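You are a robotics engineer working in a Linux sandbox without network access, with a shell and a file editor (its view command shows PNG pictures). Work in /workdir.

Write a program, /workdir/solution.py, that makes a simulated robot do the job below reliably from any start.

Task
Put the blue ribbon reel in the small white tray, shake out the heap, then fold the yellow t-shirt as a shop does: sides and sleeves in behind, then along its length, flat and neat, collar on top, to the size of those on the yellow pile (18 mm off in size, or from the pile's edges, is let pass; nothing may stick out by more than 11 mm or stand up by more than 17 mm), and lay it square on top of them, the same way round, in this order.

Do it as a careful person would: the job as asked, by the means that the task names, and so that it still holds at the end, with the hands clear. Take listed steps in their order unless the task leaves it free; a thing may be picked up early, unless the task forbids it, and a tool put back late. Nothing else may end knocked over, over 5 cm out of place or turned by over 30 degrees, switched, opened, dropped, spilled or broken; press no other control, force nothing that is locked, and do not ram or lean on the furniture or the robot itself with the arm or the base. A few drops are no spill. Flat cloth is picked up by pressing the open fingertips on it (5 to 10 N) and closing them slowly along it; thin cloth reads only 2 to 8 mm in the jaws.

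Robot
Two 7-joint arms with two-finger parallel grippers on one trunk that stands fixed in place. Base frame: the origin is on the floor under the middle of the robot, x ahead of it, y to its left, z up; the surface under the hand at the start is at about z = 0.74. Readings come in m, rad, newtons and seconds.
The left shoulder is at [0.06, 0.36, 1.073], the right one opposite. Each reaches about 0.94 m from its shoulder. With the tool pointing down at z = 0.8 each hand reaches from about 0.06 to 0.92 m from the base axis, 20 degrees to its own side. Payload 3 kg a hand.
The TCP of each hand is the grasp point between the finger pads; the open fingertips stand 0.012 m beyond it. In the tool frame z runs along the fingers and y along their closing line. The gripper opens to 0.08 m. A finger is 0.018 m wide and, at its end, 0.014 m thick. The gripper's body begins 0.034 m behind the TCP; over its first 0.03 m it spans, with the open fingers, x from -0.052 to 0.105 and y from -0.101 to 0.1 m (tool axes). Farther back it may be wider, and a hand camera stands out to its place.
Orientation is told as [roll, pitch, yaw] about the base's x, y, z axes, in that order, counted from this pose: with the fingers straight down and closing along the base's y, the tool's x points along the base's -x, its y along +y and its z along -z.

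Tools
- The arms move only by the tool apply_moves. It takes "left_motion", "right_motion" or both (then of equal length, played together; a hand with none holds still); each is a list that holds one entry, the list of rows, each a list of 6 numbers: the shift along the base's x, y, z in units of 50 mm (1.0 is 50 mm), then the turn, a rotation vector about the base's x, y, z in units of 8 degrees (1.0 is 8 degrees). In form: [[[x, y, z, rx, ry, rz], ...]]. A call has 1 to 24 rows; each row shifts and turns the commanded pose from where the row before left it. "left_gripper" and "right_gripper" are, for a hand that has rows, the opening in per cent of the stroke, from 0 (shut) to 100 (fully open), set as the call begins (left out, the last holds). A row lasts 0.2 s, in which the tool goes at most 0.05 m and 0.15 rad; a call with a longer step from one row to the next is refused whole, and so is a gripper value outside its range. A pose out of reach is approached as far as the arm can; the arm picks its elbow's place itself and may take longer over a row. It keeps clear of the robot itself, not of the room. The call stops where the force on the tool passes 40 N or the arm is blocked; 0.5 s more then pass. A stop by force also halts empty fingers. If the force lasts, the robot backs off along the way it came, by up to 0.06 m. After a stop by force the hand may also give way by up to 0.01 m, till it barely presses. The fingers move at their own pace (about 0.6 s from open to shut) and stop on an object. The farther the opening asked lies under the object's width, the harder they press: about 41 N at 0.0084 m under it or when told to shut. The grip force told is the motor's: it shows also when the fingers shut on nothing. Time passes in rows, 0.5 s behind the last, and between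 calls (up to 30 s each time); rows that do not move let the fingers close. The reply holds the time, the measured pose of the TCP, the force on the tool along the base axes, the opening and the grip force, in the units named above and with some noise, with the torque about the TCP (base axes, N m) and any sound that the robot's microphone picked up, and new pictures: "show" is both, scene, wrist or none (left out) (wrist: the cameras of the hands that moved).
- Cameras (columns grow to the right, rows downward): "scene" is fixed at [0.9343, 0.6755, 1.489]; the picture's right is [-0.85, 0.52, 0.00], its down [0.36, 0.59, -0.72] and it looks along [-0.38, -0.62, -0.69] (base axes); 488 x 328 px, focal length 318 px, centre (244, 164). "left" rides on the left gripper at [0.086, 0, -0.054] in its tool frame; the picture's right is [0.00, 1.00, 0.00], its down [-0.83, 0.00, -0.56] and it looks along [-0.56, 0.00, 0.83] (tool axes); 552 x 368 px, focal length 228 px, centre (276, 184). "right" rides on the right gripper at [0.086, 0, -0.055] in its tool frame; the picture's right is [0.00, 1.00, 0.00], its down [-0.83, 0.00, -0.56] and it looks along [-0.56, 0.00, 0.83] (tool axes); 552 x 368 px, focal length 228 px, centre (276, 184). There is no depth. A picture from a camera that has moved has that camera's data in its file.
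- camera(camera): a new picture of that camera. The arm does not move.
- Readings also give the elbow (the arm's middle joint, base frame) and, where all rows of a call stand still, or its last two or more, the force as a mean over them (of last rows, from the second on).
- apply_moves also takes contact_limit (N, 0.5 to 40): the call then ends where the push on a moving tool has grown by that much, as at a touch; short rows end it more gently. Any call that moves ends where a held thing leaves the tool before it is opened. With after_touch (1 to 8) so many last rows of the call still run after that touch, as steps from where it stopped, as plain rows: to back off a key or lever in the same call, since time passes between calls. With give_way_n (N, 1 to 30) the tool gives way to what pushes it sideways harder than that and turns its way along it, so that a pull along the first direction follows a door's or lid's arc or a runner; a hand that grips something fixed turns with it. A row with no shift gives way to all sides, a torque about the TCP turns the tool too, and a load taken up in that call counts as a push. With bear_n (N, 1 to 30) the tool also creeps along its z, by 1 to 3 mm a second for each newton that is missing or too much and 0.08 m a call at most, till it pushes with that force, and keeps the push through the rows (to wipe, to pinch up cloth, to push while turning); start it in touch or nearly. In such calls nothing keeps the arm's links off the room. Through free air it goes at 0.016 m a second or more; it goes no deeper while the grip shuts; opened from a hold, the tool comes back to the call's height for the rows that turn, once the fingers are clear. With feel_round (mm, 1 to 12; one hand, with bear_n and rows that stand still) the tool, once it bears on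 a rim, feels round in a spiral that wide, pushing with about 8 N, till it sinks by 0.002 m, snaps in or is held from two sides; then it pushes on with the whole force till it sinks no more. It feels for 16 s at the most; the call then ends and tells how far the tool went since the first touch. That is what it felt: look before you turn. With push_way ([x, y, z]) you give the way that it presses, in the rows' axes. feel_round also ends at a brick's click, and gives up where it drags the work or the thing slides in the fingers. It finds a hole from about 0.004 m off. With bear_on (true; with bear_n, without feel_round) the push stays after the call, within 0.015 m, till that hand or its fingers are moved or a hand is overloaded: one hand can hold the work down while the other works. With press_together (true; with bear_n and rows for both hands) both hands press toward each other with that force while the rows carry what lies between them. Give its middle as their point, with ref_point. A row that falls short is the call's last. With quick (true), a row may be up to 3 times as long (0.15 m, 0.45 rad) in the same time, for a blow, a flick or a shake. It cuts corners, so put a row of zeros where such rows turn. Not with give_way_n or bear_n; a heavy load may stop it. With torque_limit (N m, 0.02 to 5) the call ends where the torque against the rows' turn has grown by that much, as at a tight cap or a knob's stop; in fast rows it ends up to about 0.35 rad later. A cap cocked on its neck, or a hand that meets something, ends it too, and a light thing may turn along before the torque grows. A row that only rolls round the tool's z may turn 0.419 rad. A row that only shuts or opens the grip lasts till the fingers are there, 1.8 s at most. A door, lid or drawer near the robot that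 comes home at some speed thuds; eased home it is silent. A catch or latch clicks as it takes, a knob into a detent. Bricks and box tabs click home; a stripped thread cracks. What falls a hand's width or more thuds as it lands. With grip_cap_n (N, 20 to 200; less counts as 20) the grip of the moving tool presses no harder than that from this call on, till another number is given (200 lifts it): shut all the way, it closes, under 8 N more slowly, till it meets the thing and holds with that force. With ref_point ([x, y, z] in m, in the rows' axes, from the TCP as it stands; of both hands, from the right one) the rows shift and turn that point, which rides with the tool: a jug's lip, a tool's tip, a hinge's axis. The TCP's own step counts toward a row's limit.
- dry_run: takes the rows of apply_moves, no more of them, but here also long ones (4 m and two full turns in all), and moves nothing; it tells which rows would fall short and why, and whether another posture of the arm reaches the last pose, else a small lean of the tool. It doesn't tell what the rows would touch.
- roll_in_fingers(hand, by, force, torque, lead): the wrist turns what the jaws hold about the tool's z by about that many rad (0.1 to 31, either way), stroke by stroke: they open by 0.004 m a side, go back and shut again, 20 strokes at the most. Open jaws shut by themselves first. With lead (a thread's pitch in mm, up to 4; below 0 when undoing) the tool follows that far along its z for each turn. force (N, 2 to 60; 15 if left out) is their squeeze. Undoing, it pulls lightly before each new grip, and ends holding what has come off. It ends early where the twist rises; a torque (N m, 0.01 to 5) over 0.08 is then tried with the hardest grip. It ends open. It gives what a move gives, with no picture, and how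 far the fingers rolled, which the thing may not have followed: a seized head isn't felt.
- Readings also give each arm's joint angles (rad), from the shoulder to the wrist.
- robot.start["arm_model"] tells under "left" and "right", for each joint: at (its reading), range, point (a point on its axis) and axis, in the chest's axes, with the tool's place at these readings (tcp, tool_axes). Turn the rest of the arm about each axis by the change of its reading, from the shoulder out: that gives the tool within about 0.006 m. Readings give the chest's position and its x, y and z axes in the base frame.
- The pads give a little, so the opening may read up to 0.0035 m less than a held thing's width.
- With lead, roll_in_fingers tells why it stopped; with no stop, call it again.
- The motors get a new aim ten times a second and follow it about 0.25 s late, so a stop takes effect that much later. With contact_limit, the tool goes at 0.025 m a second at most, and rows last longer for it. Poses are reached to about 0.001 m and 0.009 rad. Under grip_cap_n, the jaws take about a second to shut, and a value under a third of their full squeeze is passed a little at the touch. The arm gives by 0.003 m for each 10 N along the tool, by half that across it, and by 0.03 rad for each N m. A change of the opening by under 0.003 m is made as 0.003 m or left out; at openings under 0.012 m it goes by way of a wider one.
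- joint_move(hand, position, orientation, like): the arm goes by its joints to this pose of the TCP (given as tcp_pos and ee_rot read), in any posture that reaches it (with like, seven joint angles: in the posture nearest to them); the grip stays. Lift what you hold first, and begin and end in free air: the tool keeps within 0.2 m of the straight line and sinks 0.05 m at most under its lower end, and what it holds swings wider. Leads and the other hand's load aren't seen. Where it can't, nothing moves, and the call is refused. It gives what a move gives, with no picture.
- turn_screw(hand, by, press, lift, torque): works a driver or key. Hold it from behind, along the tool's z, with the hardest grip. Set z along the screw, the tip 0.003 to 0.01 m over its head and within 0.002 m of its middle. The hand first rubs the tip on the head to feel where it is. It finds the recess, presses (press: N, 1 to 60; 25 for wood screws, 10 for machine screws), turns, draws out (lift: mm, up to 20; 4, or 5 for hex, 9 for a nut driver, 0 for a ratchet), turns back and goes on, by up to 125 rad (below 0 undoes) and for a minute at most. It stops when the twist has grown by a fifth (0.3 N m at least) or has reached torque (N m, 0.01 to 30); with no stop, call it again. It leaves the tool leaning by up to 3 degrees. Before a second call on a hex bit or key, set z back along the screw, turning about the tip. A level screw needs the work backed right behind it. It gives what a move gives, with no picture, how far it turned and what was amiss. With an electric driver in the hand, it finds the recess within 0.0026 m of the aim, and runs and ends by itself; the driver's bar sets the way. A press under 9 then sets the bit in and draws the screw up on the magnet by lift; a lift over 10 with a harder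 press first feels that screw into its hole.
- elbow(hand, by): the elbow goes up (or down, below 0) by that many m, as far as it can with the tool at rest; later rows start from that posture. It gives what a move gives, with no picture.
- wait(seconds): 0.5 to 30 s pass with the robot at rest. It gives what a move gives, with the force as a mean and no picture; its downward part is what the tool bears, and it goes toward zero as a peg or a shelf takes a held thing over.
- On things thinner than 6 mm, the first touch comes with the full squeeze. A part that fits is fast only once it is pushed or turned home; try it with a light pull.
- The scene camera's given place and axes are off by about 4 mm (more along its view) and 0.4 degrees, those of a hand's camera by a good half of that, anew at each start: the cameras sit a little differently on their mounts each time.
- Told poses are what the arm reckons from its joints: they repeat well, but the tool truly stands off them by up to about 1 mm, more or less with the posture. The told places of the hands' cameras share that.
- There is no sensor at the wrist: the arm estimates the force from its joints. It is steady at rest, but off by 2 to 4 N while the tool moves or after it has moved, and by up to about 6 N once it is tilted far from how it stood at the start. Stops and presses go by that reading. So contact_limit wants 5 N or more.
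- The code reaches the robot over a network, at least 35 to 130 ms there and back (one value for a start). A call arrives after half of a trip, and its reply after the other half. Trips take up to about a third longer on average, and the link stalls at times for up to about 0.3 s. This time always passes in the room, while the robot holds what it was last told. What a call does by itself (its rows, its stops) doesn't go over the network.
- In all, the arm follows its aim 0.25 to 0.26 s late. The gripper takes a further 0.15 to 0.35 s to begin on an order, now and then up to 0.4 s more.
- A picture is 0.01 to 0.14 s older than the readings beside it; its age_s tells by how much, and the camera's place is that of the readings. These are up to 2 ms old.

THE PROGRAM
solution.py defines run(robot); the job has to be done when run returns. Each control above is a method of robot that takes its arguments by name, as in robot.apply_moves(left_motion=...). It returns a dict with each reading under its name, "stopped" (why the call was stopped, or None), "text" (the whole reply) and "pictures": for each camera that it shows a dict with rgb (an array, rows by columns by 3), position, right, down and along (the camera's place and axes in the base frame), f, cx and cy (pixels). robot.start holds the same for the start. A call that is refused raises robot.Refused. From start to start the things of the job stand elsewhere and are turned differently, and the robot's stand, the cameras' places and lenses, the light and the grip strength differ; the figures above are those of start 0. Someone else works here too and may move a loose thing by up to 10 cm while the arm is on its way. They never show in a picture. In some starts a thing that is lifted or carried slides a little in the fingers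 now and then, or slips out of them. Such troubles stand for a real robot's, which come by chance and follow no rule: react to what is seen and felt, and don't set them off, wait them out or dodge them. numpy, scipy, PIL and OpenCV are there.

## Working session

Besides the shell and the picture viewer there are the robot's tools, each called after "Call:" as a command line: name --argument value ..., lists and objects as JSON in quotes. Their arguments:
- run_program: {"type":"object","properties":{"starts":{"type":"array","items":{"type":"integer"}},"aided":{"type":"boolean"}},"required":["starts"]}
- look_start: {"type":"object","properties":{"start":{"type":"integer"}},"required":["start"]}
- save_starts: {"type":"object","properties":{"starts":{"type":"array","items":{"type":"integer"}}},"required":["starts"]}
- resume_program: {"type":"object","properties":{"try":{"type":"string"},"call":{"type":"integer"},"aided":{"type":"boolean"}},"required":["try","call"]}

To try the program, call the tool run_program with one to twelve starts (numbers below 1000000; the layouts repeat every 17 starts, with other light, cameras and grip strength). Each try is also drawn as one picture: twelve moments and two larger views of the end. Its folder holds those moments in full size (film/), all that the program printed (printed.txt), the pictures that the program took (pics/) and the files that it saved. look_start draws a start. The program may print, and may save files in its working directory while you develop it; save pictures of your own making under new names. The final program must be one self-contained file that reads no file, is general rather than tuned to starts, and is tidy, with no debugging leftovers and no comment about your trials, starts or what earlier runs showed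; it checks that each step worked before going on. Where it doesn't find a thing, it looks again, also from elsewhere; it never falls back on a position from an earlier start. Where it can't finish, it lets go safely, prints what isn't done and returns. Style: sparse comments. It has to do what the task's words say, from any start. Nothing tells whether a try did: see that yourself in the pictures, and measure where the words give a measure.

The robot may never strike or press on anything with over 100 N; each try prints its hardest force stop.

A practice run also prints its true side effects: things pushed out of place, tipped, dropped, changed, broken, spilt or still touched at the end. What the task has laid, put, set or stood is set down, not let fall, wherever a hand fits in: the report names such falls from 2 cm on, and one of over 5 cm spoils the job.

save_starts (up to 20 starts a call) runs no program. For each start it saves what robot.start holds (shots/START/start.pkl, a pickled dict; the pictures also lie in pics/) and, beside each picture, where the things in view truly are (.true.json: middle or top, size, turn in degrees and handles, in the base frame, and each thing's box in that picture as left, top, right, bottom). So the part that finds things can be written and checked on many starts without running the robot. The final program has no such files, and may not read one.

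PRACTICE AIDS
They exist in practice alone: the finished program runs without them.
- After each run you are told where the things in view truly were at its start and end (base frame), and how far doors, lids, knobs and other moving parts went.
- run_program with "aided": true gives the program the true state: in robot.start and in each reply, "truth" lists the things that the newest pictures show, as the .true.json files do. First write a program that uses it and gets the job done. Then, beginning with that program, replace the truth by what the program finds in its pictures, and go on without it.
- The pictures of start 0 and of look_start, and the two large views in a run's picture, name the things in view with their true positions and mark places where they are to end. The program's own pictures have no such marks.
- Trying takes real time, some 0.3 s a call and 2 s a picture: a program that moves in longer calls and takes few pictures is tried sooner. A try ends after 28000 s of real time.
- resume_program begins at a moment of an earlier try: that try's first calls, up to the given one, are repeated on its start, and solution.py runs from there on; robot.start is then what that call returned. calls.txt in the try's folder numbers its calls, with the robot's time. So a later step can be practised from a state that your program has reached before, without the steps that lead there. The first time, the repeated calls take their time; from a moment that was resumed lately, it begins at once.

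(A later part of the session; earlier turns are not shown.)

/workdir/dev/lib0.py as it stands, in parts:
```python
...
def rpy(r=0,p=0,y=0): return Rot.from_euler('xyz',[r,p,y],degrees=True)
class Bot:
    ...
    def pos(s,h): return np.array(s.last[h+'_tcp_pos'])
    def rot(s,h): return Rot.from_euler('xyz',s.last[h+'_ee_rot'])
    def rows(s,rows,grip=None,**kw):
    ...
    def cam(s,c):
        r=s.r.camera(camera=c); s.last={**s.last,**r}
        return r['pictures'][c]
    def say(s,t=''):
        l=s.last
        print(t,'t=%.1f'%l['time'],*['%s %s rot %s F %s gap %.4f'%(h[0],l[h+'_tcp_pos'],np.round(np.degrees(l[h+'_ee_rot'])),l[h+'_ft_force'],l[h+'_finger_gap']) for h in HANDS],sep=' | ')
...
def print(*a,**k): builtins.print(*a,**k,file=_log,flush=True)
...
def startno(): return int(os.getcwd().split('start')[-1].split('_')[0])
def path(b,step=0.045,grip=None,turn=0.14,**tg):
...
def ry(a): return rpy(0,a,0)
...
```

```bash
cd /workdir; cat dev/top.py dev/mont.py; ls shots/0 shots/0/pics; cat shots/0/pics/000_scene.true.json; cat solution.py | tail -80
```

```text
import sys; sys.path.insert(0,'/workdir/dev')
from util import *
from mont import mont
x=tuple(map(float,sys.argv[1].split(',')[:2])); y=tuple(map(float,sys.argv[1].split(',')[2:4])); res=float(sys.argv[2]); cols=int(sys.argv[3])
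z=float(sys.argv[1].split(',')[4]) if sys.argv[1].count(',')>3 else 0.745
ims=[grid(ortho(loadpic(f),z,x,y,res),x,y,res,0.1)[...,::-1].copy() for f in sys.argv[4:]]
mont(ims,cols=cols,w=ims[0].shape[1],h=ims[0].shape[0])
import sys,glob,cv2,numpy as np,os
def mont(files,out='/tmp/a.png',cols=3,w=488,h=326):
    ims=[]
    for f in files:
        im=cv2.imread(f) if isinstance(f,str) else f
        s=min(w/im.shape[1],h/im.shape[0]); im=cv2.resize(im,None,fx=s,fy=s,interpolation=cv2.INTER_AREA if s<1 else cv2.INTER_CUBIC)
        c=np.zeros((h,w,3),'u1'); c[:im.shape[0],:im.shape[1]]=im[:h,:w]
        if isinstance(f,str): cv2.putText(c,f.replace('runs/','').replace('pics/','').replace('start','s')[:-4][-34:],(3,12),0,0.42,(0,0,255),1)
        ims.append(c)
    while len(ims)%cols: ims.append(np.zeros((h,w,3),'u1'))
    cv2.imwrite(out,np.vstack([np.hstack(ims[i:i+cols]) for i in range(0,len(ims),cols)]))
if __name__=='__main__':
    mont(sys.argv[4:],cols=int(sys.argv[1]),w=int(sys.argv[2]),h=int(sys.argv[3]))
shots/0:
pics
start.pkl

shots/0/pics:
000_left.json
000_left.png
000_left.true.json
000_right.json
000_right.png
000_right.true.json
000_scene.json
000_scene.png
000_scene.true.json
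{"time_s": 0.0, "things": [{"name": "blue ribbon reel", "centre": [0.455, 0.069, 0.8], "size": [0.05, 0.05, 0.022], "yaw": -93.0, "tilt": 0, "foot_top_z": [0.789, 0.811], "box": [264, 146, 280, 161]}, {"name": "small white tray", "top": [0.671, -0.472, 0.744], "size": [0.11, 0.11], "yaw": -53.0}, {"name": "yellow t-shirt", "centre": [0.749, 0.419, 0.775], "corners": [[0.626, 0.41, 0.745], [0.712, 0.307, 0.743], [0.836, 0.456, 0.8], [0.756, 0.516, 0.772]], "top_z": 0.843, "own_corners": [[0.81, 0.44, 0.741], [0.756, 0.396, 0.741], [0.645, 0.437, 0.742], [0.727, 0.46, 0.741]], "lies_open": 0.17, "neck": [0.734, 0.441, 0.817], "box": [219, 252, 300, 328]}, {"name": "folded yellow t-shirt", "centre": [0.521, 0.065, 0.779], "size": [0.215, 0.244, 0.021], "yaw": -93.0, "tilt": 0, "foot_top_z": [0.769, 0.789], "box": [213, 137, 297, 198]}, {"name": "folded yellow t-shirt", "centre": [0.527, 0.064, 0.758], "size": [0.215, 0.244, 0.021], "yaw": -94.0, "tilt": 0, "foot_top_z": [0.746, 0.77], "box": [213, 163, 296, 203]}, {"name": "grey pile mat", "centre": [0.525, 0.065, 0.744], "size": [0.25, 0.3, 0.008], "yaw": -93.0, "tilt": 0, "foot_top_z": [0.74, 0.748], "box": [197, 138, 312, 217]}, {"name": "small white tray", "centre": [0.671, -0.472, 0.75], "size": [0.12, 0.12, 0.02], "yaw": -53.0, "tilt": 0, "foot_top_z": [0.74, 0.76], "box": [135, 96, 172, 118]}]}            if isinstance(t,dict) and t.get('name')=='yellow t-shirt': return t
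SH={'left':np.array([0.06,0.36]),'right':np.array([0.06,-0.36])}
def other(h): return 'left' if h=='right' else 'right'
def lean(az,t,yaw=None):
    a=np.radians(az); return Rot.from_rotvec(np.radians(t)*np.array([np.sin(a),-np.cos(a),0]))*rpy(0,0,az if yaw is None else yaw)
def azim(h,p):
    d=np.array(p[:2])-SH[h]; return np.degrees(np.arctan2(d[1],d[0]))
def uvec(az): return np.array([np.cos(np.radians(az)),np.sin(np.radians(az)),0])
import builtins
_log=open('log.txt','a')
def print(*a,**k): builtins.print(*a,**k,file=_log,flush=True)
T0=time.time()
def tr(b,t=''):
    s=b.shirt(); print(t,s and {k:s[k] for k in ('own_corners','neck','lies_open')}, 'real %.0f'%(time.time()-T0)); return s
def startno(): return int(os.getcwd().split('start')[-1].split('_')[0])
def path(b,step=0.045,grip=None,turn=0.14,**tg):
    kw={k:tg.pop(k) for k in list(tg) if k not in HANDS}
    cur={h:(b.pos(h),b.rot(h)) for h in tg}; rows={h:[] for h in tg}
    for i in range(max(len(v) for v in tg.values())):
        d={}
        for h,v in tg.items():
            p,R=v[min(i,len(v)-1)]; p=cur[h][0] if p is None else np.array(p,float); R=cur[h][1] if R is None else R
            d[h]=np.r_[p-cur[h][0],(R*cur[h][1].inv()).as_rotvec()]; cur[h]=(p,R)
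        n=max(1,*[int(np.ceil(max(np.linalg.norm(v[:3])/step,np.linalg.norm(v[3:])/turn))) for v in d.values()])
        for h in d: rows[h]+=[d[h]/n]*n
    r=b.rows(rows,grip,**kw)
    for h in tg:
        e=np.linalg.norm(cur[h][0]-b.pos(h)); er=(cur[h][1]*b.rot(h).inv()).magnitude()
        if e>0.006 or er>0.06: print('SHORT',h,round(e,3),round(er,2),[l for l in r['text'].split('\n') if ': [' not in l and 'finger_' not in l])
    return r
Z=np.zeros(6)
def pinch(b,tg,opening=45,force=7,z=0.74,pics=False):
    path(b,grip={h:opening for h in tg},**{h:[([p[0],p[1],z+0.07],R),([p[0],p[1],z+0.018],R)] for h,(p,R) in tg.items()})
    b.rows({h:[Z]*4 for h in tg},bear_n=force); b.say('pressed')
    if pics: [b.cam(h) for h in tg]
    b.rows({h:[Z]*4 for h in tg},{h:0 for h in tg},bear_n=force); b.say('pinched')
    if pics: [b.cam(h) for h in tg]

def top(b,t,y=-0.2,x=0.62,z=1.15):
    path(b,left=[(b.pos('left')*[1,1,0]+[0,0,max(0.88,b.pos('left')[2])],None),([0.5,0.2,0.98],None)],
         right=[(b.pos('right')*[1,1,0]+[0,0,max(0.88,b.pos('right')[2])],None),([x,y,z],rpy(0,18,0))],grip={'right':100})
    b.cam('right'); b.say(t); return tr(b,t)
def rx(a): return rpy(a,0,0)
def ry(a): return rpy(0,a,0)
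def pinch2(b,tg,opening,z=0.74,force=7):
    path(b,grip={h:opening for h in tg},**{h:[([p[0],p[1],z+0.1],R),([p[0],p[1],z+0.02],R)] for h,(p,R) in tg.items()})
    b.rows({h:[Z]*2 for h in tg},bear_n=force); b.say('pressed')
    b.rows({h:[Z] for h in tg},{h:0 for h in tg},bear_n=force)
    b.say('pinched'); [b.cam(h) for h in tg]
def side(b,h,s,p0,y1,R0,hgt,R1=None,zend=0.772,opening=40,out=0.015):
    pinch2(b,{h:(p0,R0)},opening)
    p0=np.r_[p0,0.756]; p1=np.array([p0[0],y1,zend]); d=p1-p0; up=np.array([0,0,1.]); R1=rx(18*s)*R0 if R1 is None else R1
    path(b,step=0.025,**{h:[(p0+0.18*d+0.7*hgt*up,R0),(p0+0.5*d+hgt*up,R0),(p0+0.85*d+0.55*hgt*up,R1),(p1,R1)]}); b.cam(h); b.say('folded')
    b.grip(**{h:35})
    path(b,step=0.025,**{h:[(p1+[0,-s*out,0.003],R1),(p1+[0,-s*(out+0.03),0.06],R0)]}); b.cam(h)
def run(robot):
    b=Bot(robot)
    if 'left_tcp_pos' not in b.last: b.last=robot.wait(seconds=0.5)
    yc=-0.188; vf=0.1075
    path(b,right=[([0.6,-0.5,0.95],rpy())],left=[([0.78,-0.02,0.9],ry(-18))])
    side(b,'left',1,[0.805,-0.028],yc+0.043,ry(-19),0.04,R1=rx(8)*ry(-25),zend=0.77,opening=36)
    path(b,left=[([0.55,0.02,0.88],rpy())],right=[([0.7,-0.42,0.9],rpy())])
    side(b,'right',-1,[0.825,-0.345],yc-0.043,rpy(),0.04,zend=0.768,opening=36)
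    top(b,'corners')
    path(b,right=[([0.5,-0.5,0.95],rpy())],left=[([0.49,0.01,0.9],rpy())])
    side(b,'left',1,[0.47,0.016],yc+2*vf-0.204,rx(3),0.062)
    path(b,left=[([0.45,0.15,0.9],rpy())],right=[([0.48,-0.42,0.9],rpy())])
    side(b,'right',-1,[0.47,-0.385],yc-2*vf+0.197,rpy(),0.062,zend=0.776)
    top(b,'strip'); print(b.shirt())
    Rl=rx(-8)*rpy(0,0,-90); Rr=rx(8)*rpy(0,0,90)
    path(b,left=[([0.42,yc+0.12,0.9],Rl)],right=[([0.42,yc-0.12,0.9],Rr)])
    pinch2(b,{'left':([0.396,yc+0.085],Rl),'right':([0.396,yc-0.085],Rr)},48)
    def at(x,z,t=0): return {'left':([x,yc+0.085,z],ry(t)*Rl),'right':([x,yc-0.085,z],ry(t)*Rr)}
    def both(*w,**k): return path(b,**{h:[a[h] for a in w] for h in HANDS},**k)
    both(at(0.39,0.775),at(0.31,0.78),step=0.025); b.say('back'); tr(b)
    both(at(0.36,0.86),at(0.50,0.93),step=0.03); b.say('half'); tr(b); b.cam('left'); b.cam('right'); b.cam('scene')
    both(at(0.62,0.89,5),at(0.70,0.82,10),at(0.73,0.785,10),step=0.03); b.say('over'); tr(b); b.cam('left'); b.cam('right')
    b.grip(left=45,right=45)
    both(at(0.745,0.79,5),at(0.745,0.87,0),step=0.025)
    top(b,'packet'); print(b.shirt()); b.cam('scene')
```

```bash
cd /workdir; python3 dev/mont.py 3 552 368 start0/pics/000_scene.png start0/pics/000_left.png start0/pics/000_right.png runs/010_start13/pics/141_right.png; cat runs/010_start13/calls.txt | tail -50; python3 - <<'E'
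import json
for s in range(17):
    T={}
    for c in ('scene','left','right'):
        for t in json.load(open(f'shots/{s}/pics/000_{c}.true.json'))['things']:
            if 'centre' in t: T.setdefault(t['name'],t)
    f=lambda n:(T[n]['centre'][:2],T[n].get('yaw')) if n in T else None
    print(s,'mat',f('grey pile mat'),'tray',f('small white tray'),'heap',f('yellow t-shirt'),[ (n,T[n]['centre'][:2]) for n in T if n not in('grey pile mat','small white tray','yellow t-shirt','folded yellow t-shirt','blue ribbon reel')])
E
```

```text
84 133.2 s apply_moves
85 133.2 s camera
86 135.9 s apply_moves
87 135.9 s camera
88 137.1 s apply_moves
89 138.6 s apply_moves
90 138.7 s camera
91 141.2 s apply_moves
92 141.3 s camera
93 144.4 s apply_moves
94 145.7 s apply_moves
95 146.7 s apply_moves
96 148.4 s apply_moves
97 148.4 s camera
98 151.3 s apply_moves
99 151.4 s camera
100 152.6 s apply_moves
101 153.9 s apply_moves
102 154.0 s camera
103 156.6 s apply_moves
104 158.0 s apply_moves
105 158.9 s apply_moves
106 160.5 s apply_moves
107 160.5 s camera
108 163.3 s apply_moves
109 163.3 s camera
110 164.5 s apply_moves
111 165.8 s apply_moves
112 165.9 s camera
113 168.2 s apply_moves
114 168.2 s camera
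115 171.3 s apply_moves
116 173.4 s apply_moves
117 174.3 s apply_moves
118 176.3 s apply_moves
119 176.3 s camera
120 176.4 s camera
121 178.5 s apply_moves
122 179.3 s apply_moves
123 179.4 s camera
124 179.4 s camera
125 179.5 s camera
126 180.2 s apply_moves
127 180.3 s camera
128 180.3 s camera
129 181.5 s apply_moves
130 186.1 s apply_moves
131 190.4 s apply_moves
132 190.5 s camera
133 190.5 s camera
0 mat ([0.525, 0.065], -93.0) tray ([0.671, -0.472], -53.0) heap ([0.749, 0.419], None) []
1 mat ([0.582, 0.033], -76.0) tray None heap ([0.808, 0.372], None) []
2 mat ([0.48, 0.142], -88.0) tray None heap ([0.602, 0.465], None) []
3 mat ([0.468, -0.206], -72.0) tray ([0.639, -0.71], -63.0) heap ([0.707, 0.171], None) []
4 mat ([0.526, 0.087], -78.0) tray None heap ([0.758, 0.426], None) []
5 mat ([0.556, 0.129], -97.0) tray None heap ([0.742, 0.422], None) []
6 mat ([0.537, 0.222], -90.0) tray ([0.715, -0.345], -95.0) heap ([0.745, 0.526], None) []
7 mat ([0.583, 0.083], -100.0) tray None heap ([0.722, 0.375], None) []
8 mat ([0.469, 0.182], -99.0) tray None heap ([0.701, 0.466], None) []
9 mat ([0.463, 0.105], -94.0) tray ([0.628, -0.473], -113.0) heap ([0.504, -0.203], None) [('blue linen napkin', [0.627, -0.76])]
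10 mat ([0.621, 0.025], -113.0) tray None heap ([0.794, 0.329], None) []
11 mat ([0.611, 0.093], -100.0) tray None heap ([0.794, 0.368], None) []
12 mat ([0.61, 0.097], -71.0) tray None heap ([0.654, -0.253], None) []
13 mat ([0.55, 0.201], -98.0) tray None heap ([0.746, 0.473], None) []
14 mat ([0.546, 0.091], -105.0) tray None heap ([0.734, 0.428], None) []
15 mat ([0.581, -0.152], -91.0) tray None heap ([0.806, 0.17], None) []
16 mat ([0.599, -0.003], -64.0) tray None heap ([0.8, 0.366], None) []
```

View /tmp/a.png

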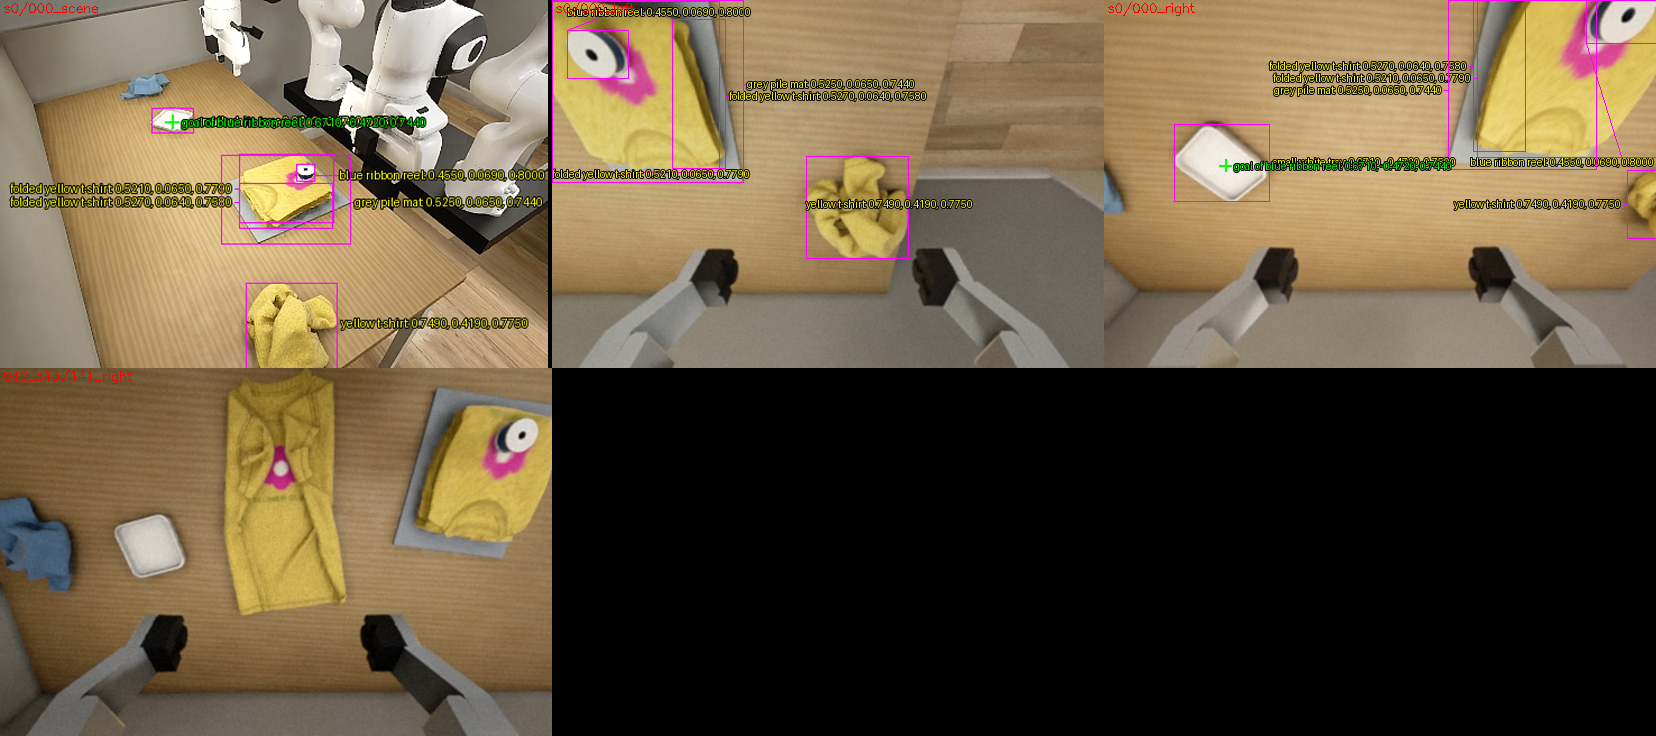

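```bash
cd /workdir; for d in runs/004* runs/005* runs/006* runs/007*; do echo $d $(ls $d) $(ls $d/pics/*.png | wc -l); done; ls runs/005_start0/pics/*.png | xargs -n1 basename | tr '\n' ' '; cat runs/005_start0/log.txt | cut -c1-330 | head -50
```

```text
runs/004_start0 calls.txt film film.png pics printed.txt solution.py 7
runs/004_start2 calls.txt film film.png pics printed.txt solution.py 7
runs/004_start4 calls.txt film film.png pics printed.txt solution.py 7
runs/004_start6 calls.txt film film.png pics printed.txt solution.py 7
runs/005_start0 calls.txt film film.png log.txt pics printed.txt solution.py 15
runs/005_start13 calls.txt film film.png log.txt pics printed.txt solution.py 22
runs/005_start2 calls.txt film film.png log.txt pics printed.txt solution.py 18
runs/005_start5 calls.txt film film.png log.txt pics printed.txt solution.py 22
runs/005_start6 calls.txt film film.png log.txt pics printed.txt solution.py 15
runs/005_start8 calls.txt film film.png log.txt pics printed.txt solution.py 18
runs/006_start13 calls.txt film film.png log.txt pics printed.txt solution.py 15
runs/007_start13 calls.txt film film.png log.txt pics printed.txt solution.py 2
000_left.png 000_right.png 000_scene.png 009_right.png 010_right.png 012_right.png 014_right.png 022_left.png 023_scene.png 024_left.png 026_left.png 028_left.png 041_right.png 042_left.png 043_scene.png  {'own_corners': [[0.81, 0.44, 0.741], [0.756, 0.396, 0.741], [0.645, 0.437, 0.742], [0.727, 0.46, 0.741]], 'neck': [0.734, 0.441, 0.817], 'lies_open': 0.17} real 0
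up | t=12.9 | l [0.5447, -0.2349, 1.4206] rot [  0. -55. -51.] F [0.6, 1.6, 0.1] gap 0.0077 | r [0.3899, -0.3476, 1.0507] rot [  1. -32.  12.] F [-0.7, 1.1, -0.3] gap 0.0800
shaken {'own_corners': [[0.571, -0.266, 1.077], [0.596, -0.263, 1.171], [0.556, -0.213, 1.284], [0.594, -0.211, 1.192]], 'neck': [0.542, -0.228, 1.417], 'lies_open': 0.08} real 120
corners {'own_corners': [[0.57, -0.267, 1.076], [0.595, -0.263, 1.171], [0.556, -0.213, 1.284], [0.595, -0.212, 1.192]], 'neck': [0.542, -0.228, 1.417], 'lies_open': 0.08} real 122
corners {'own_corners': [[0.574, -0.271, 1.076], [0.596, -0.266, 1.171], [0.557, -0.215, 1.283], [0.595, -0.212, 1.192]], 'neck': [0.542, -0.228, 1.417], 'lies_open': 0.08} real 123
corners {'own_corners': [[0.576, -0.274, 1.075], [0.597, -0.268, 1.171], [0.558, -0.215, 1.283], [0.596, -0.214, 1.191]], 'neck': [0.542, -0.228, 1.417], 'lies_open': 0.08} real 131
took | t=19.5 | l [0.5449, -0.235, 1.4202] rot [  0. -55. -51.] F [0.5, 0.8, -0.6] gap 0.0077 | r [0.5833, -0.2715, 1.0991] rot [  1. -70.  14.] F [-1.8, 1.5, -2.3] gap 0.0025
 {'own_corners': [[0.587, -0.262, 1.078], [0.609, -0.26, 1.173], [0.559, -0.214, 1.283], [0.599, -0.213, 1.192]], 'neck': [0.542, -0.228, 1.416], 'lies_open': 0.08} real 156
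spread | t=22.3 | l [0.5453, -0.0852, 1.1995] rot [  0. -50. -60.] F [0.3, 1.8, -0.5] gap 0.0077 | r [0.5451, -0.3852, 1.2005] rot [  0. -50.  60.] F [-0.6, 1.5, -1.8] gap 0.0025
 {'own_corners': [[0.538, -0.383, 1.178], [0.551, -0.253, 0.986], [0.559, -0.072, 1.062], [0.605, -0.136, 0.963]], 'neck': [0.543, -0.078, 1.196], 'lies_open': 0.17} real 185
hang | t=26.6 | l [0.3684, -0.0176, 1.0012] rot [ -0. -60. -51.] F [0.7, 0.9, 1.2] gap 0.0797 | r [0.5456, -0.2361, 1.4999] rot [ -0. -55.  14.] F [-1.7, 1.9, -2.0] gap 0.0025
 {'own_corners': [[0.544, -0.228, 1.477], [0.504, -0.202, 1.26], [0.53, -0.182, 1.008], [0.566, -0.329, 1.153]], 'neck': [0.555, -0.243, 1.052], 'lies_open': 0.1} real 224
shaken {'own_corners': [[0.544, -0.228, 1.477], [0.502, -0.195, 1.261], [0.521, -0.168, 1.01], [0.557, -0.323, 1.152]], 'neck': [0.549, -0.225, 1.052], 'lies_open': 0.1} real 247
corners {'own_corners': [[0.544, -0.228, 1.477], [0.504, -0.194, 1.261], [0.521, -0.17, 1.01], [0.557, -0.321, 1.152]], 'neck': [0.549, -0.225, 1.052], 'lies_open': 0.1} real 248
corners {'own_corners': [[0.544, -0.228, 1.477], [0.503, -0.195, 1.261], [0.521, -0.17, 1.01], [0.558, -0.32, 1.151]], 'neck': [0.548, -0.226, 1.051], 'lies_open': 0.1} real 251
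corners {'own_corners': [[0.544, -0.228, 1.477], [0.502, -0.196, 1.261], [0.521, -0.168, 1.01], [0.559, -0.321, 1.151]], 'neck': [0.548, -0.226, 1.052], 'lies_open': 0.1} real 269
took | t=37.3 | l [0.5063, -0.2023, 1.2615] rot [  0. -70. -51.] F [0.5, 0.8, 0.5] gap 0.0047 | r [0.5448, -0.2351, 1.5] rot [ -0. -55.  15.] F [-1.8, 2.0, -1.7] gap 0.0025
 {'own_corners': [[0.544, -0.227, 1.477], [0.503, -0.2, 1.26], [0.476, -0.197, 1.013], [0.562, -0.323, 1.152]], 'neck': [0.543, -0.238, 1.052], 'lies_open': 0.08} real 304
spread | t=39.1 | l [0.5453, -0.099, 1.2997] rot [ -0. -50. -59.] F [0.1, -0.6, -0.3] gap 0.0047 | r [0.5448, -0.369, 1.3] rot [ -0. -50.  60.] F [-1.0, 2.7, 0.2] gap 0.0025
 {'own_corners': [[0.538, -0.367, 1.277], [0.542, -0.096, 1.3], [0.51, -0.046, 1.056], [0.575, -0.266, 0.968]], 'neck': [0.571, -0.019, 1.024], 'lies_open': 0.15} real 318
shaken {'own_corners': [[0.539, -0.368, 1.278], [0.543, -0.097, 1.3], [0.513, -0.046, 1.056], [0.58, -0.27, 0.968]], 'neck': [0.555, -0.052, 1.015], 'lies_open': 0.14} real 333
lay0 | t=43.4 | l [0.5445, -0.0998, 1.2305] rot [  1. -40. -46.] F [0.5, 0.0, -0.1] gap 0.0047 | r [0.5452, -0.3701, 1.2289] rot [-31. -26.  52.] F [-0.8, 2.3, -1.4] gap 0.0025
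lay1 | t=46.4 | l [0.8148, -0.1008, 1.1013] rot [ 10. -33. -48.] F [0.8, 0.3, -1.0] gap 0.0047 | r [0.8149, -0.3697, 1.1005] rot [-27. -24.  51.] F [-1.5, 0.4, -1.0] gap 0.0025
lay2 | t=50.2 | l [0.3959, -0.0986, 0.7785] rot [ -2. -10. -45.] F [1.0, -0.1, 0.7] gap 0.0047 | r [0.3941, -0.3697, 0.7811] rot [-7. -7. 45.] F [0.5, -0.1, -0.5] gap 0.0025
STOP stopped in row 1 (right hand): the arm was blocked (arm near the robot's body); the commanded pose is now the measured one
laid {'own_corners': [[0.373, -0.384, 0.742], [0.362, -0.124, 0.747], [0.578, -0.056, 0.749], [0.744, -0.246, 0.751]], 'neck': [0.646, -0.051, 0.751], 'lies_open': 0.52} real 425
```

```bash
cd /workdir; python3 dev/mont.py 4 490 327 $(ls runs/005_start0/pics/*.png | tail -12) runs/005_start13/pics/0[2-9]*.png; cat runs/005_start0/solution.py | sed -n '/^def run/,$p' | head -90
```

```text
def run(robot):
    b=Bot(robot); n=startno(); var={0:'A',6:'A',2:'B',8:'B',5:'C',13:'C'}[n]
    s=tr(b); c=np.array(s['neck'])
    mat=[t for t in robot.start['truth'] if t['name']=='grey pile mat'][0]['centre']; near=mat[0]-0.23
    W=np.array([near+0.25,mat[1]-0.3,1.42])
    b.go(left=([c[0],c[1],0.9],rpy()),right=(np.array([W[0],W[1],1.05])-0.2*uvec(azim('right',W))+[0,-0.1,0],lean(azim('right',W),40)))
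    b.go(left=([c[0],c[1],c[2]-0.005],rpy()))
    b.grip(left=0)
    b.go(left=([W[0],c[1]-0.1,1.3],lean(-20,30)))
    b.go(left=(W,lean(azim('left',W),55))); b.say('up'); shake(b,['left'])
    C=corners(b,'right'); i=int(np.argmin(C[:2,2]))
    take(b,'right',i,W)
    spread(b,W,0.3,1.2)
    hang(b,'right',W,1.5); shake(b,['right'])
    C=corners(b,'left'); b.cam('scene')
    if var=='A':
        take(b,'left',1-i,W,0.0)
        spread(b,W,0.27,1.3); shake(b,HANDS); lay(b,W,0.27,0.46,near)
    else:
        j=2+int(np.argmin(C[2:,2]))
        take(b,'left',j,W)
        spread(b,W,0.5,1.25); shake(b,HANDS); b.cam('scene'); b.cam('left'); b.cam('right')
        if var=='B': lay(b,W,0.4,0.4,near)
        else:
            hang(b,'left',W,1.5); shake(b,['left']); b.cam('scene')
            take(b,'right',5-j,W,0.0)
            spread(b,W,0.44,1.3); shake(b,HANDS); lay(b,W,0.44,0.46,near)
```

View /tmp/a.png

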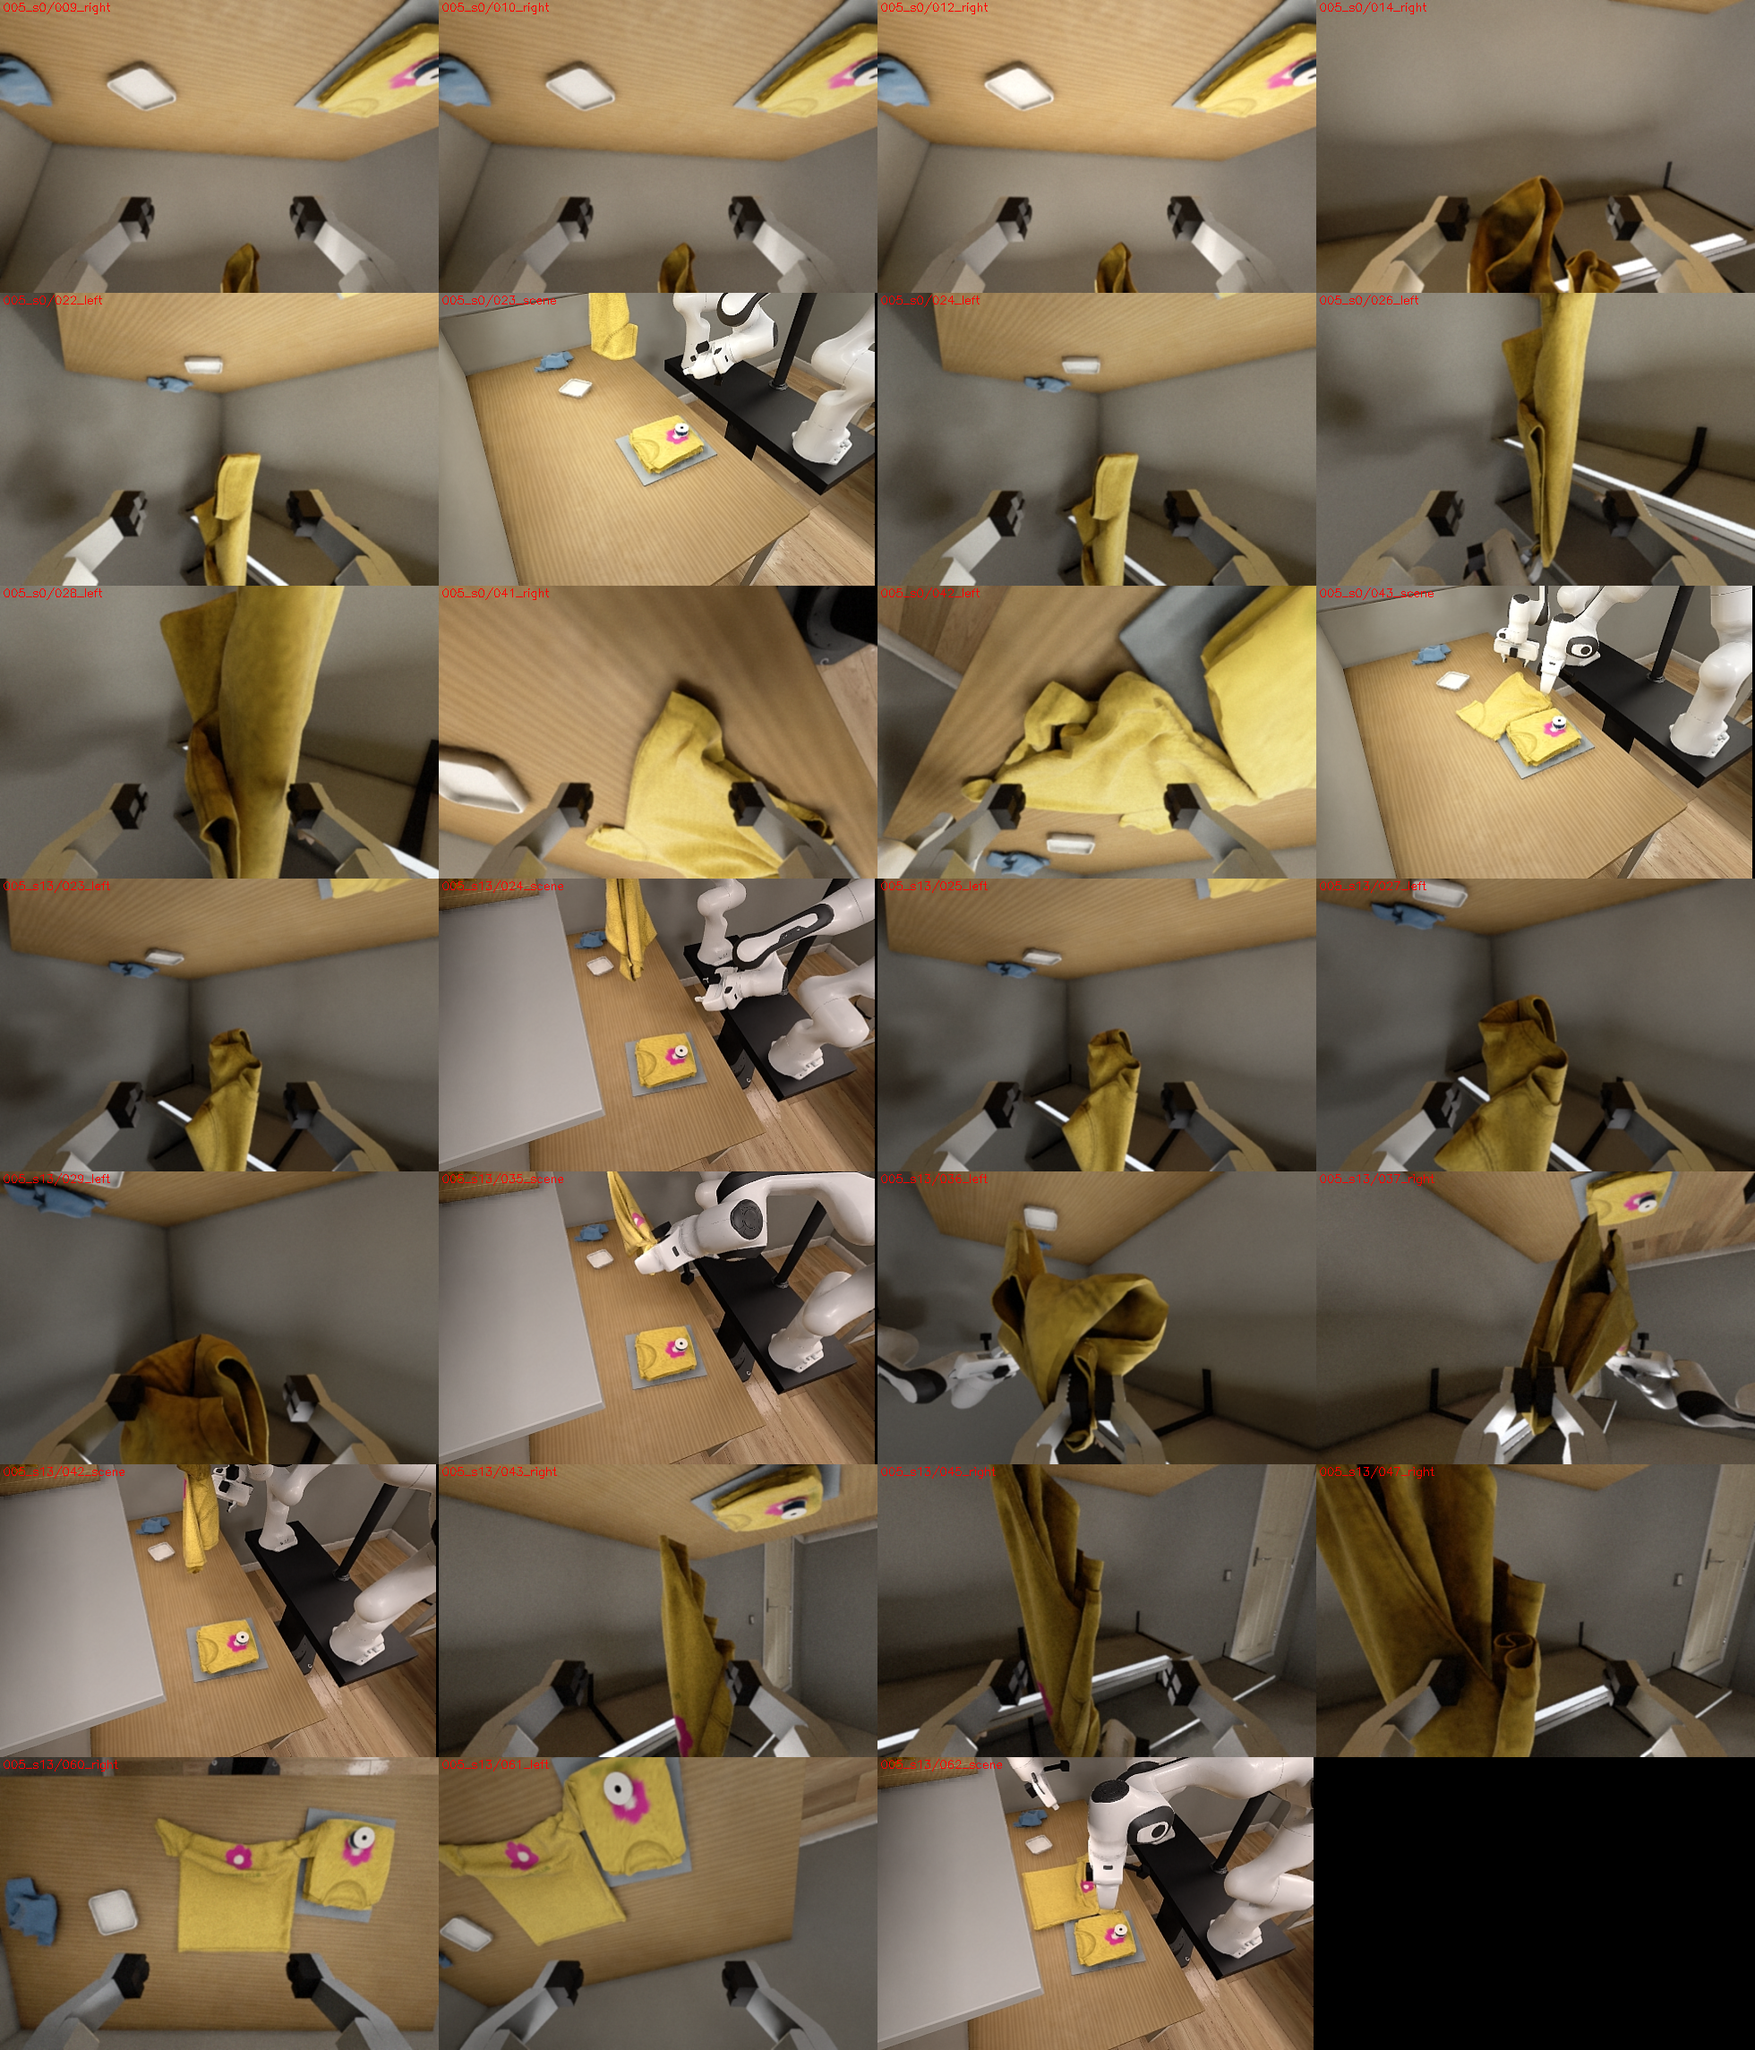

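```bash
cd /workdir; cat dev/lib0.py > solution.py; cat >> solution.py <<'E'
def dry(b,**tg):
    a={}
    for h,v in tg.items():
        p,R=b.pos(h),b.rot(h); rows=[]
        for q,Q in v:
            rows.append(np.r_[(np.array(q)-p)/0.05,(Q*R.inv()).as_rotvec()/np.radians(8)].tolist()); p,R=np.array(q),Q
        a[h+'_motion']=[rows]
    try: return b.r.dry_run(**a)
    except b.r.Refused as e: return {'text':'REF '+str(e)}
def run(robot):
    b=Bot(robot)
    path(b,left=[([0.45,0.28,1.22],ry(10))],right=[([0.45,-0.28,1.22],ry(10))])
    b.cam('left'); b.cam('right'); b.say()
    if startno()!=0: return
    path(b,left=[([0.45,0.45,1.1],rpy(0,0,-90))],right=[([0.5,-0.3,1.0],rpy(0,0,90))]); b.say()
    for yaw in (90,45,135):
      for z in (0.755,1.0,1.25):
        for y in (-0.45,-0.35,-0.25,-0.15,-0.05,0.1):
            R=rpy(0,0,yaw)
            r=dry(b,right=[([x,y,z],R) for x in np.arange(0.46,0.19,-0.02)])
            print(yaw,z,y,{k:v for k,v in r.items() if k not in('text','pictures')} if y==-0.45 and z<0.8 else '',r['text'][:330].replace('\n',' / '))
E
```

```text
(no output)
```

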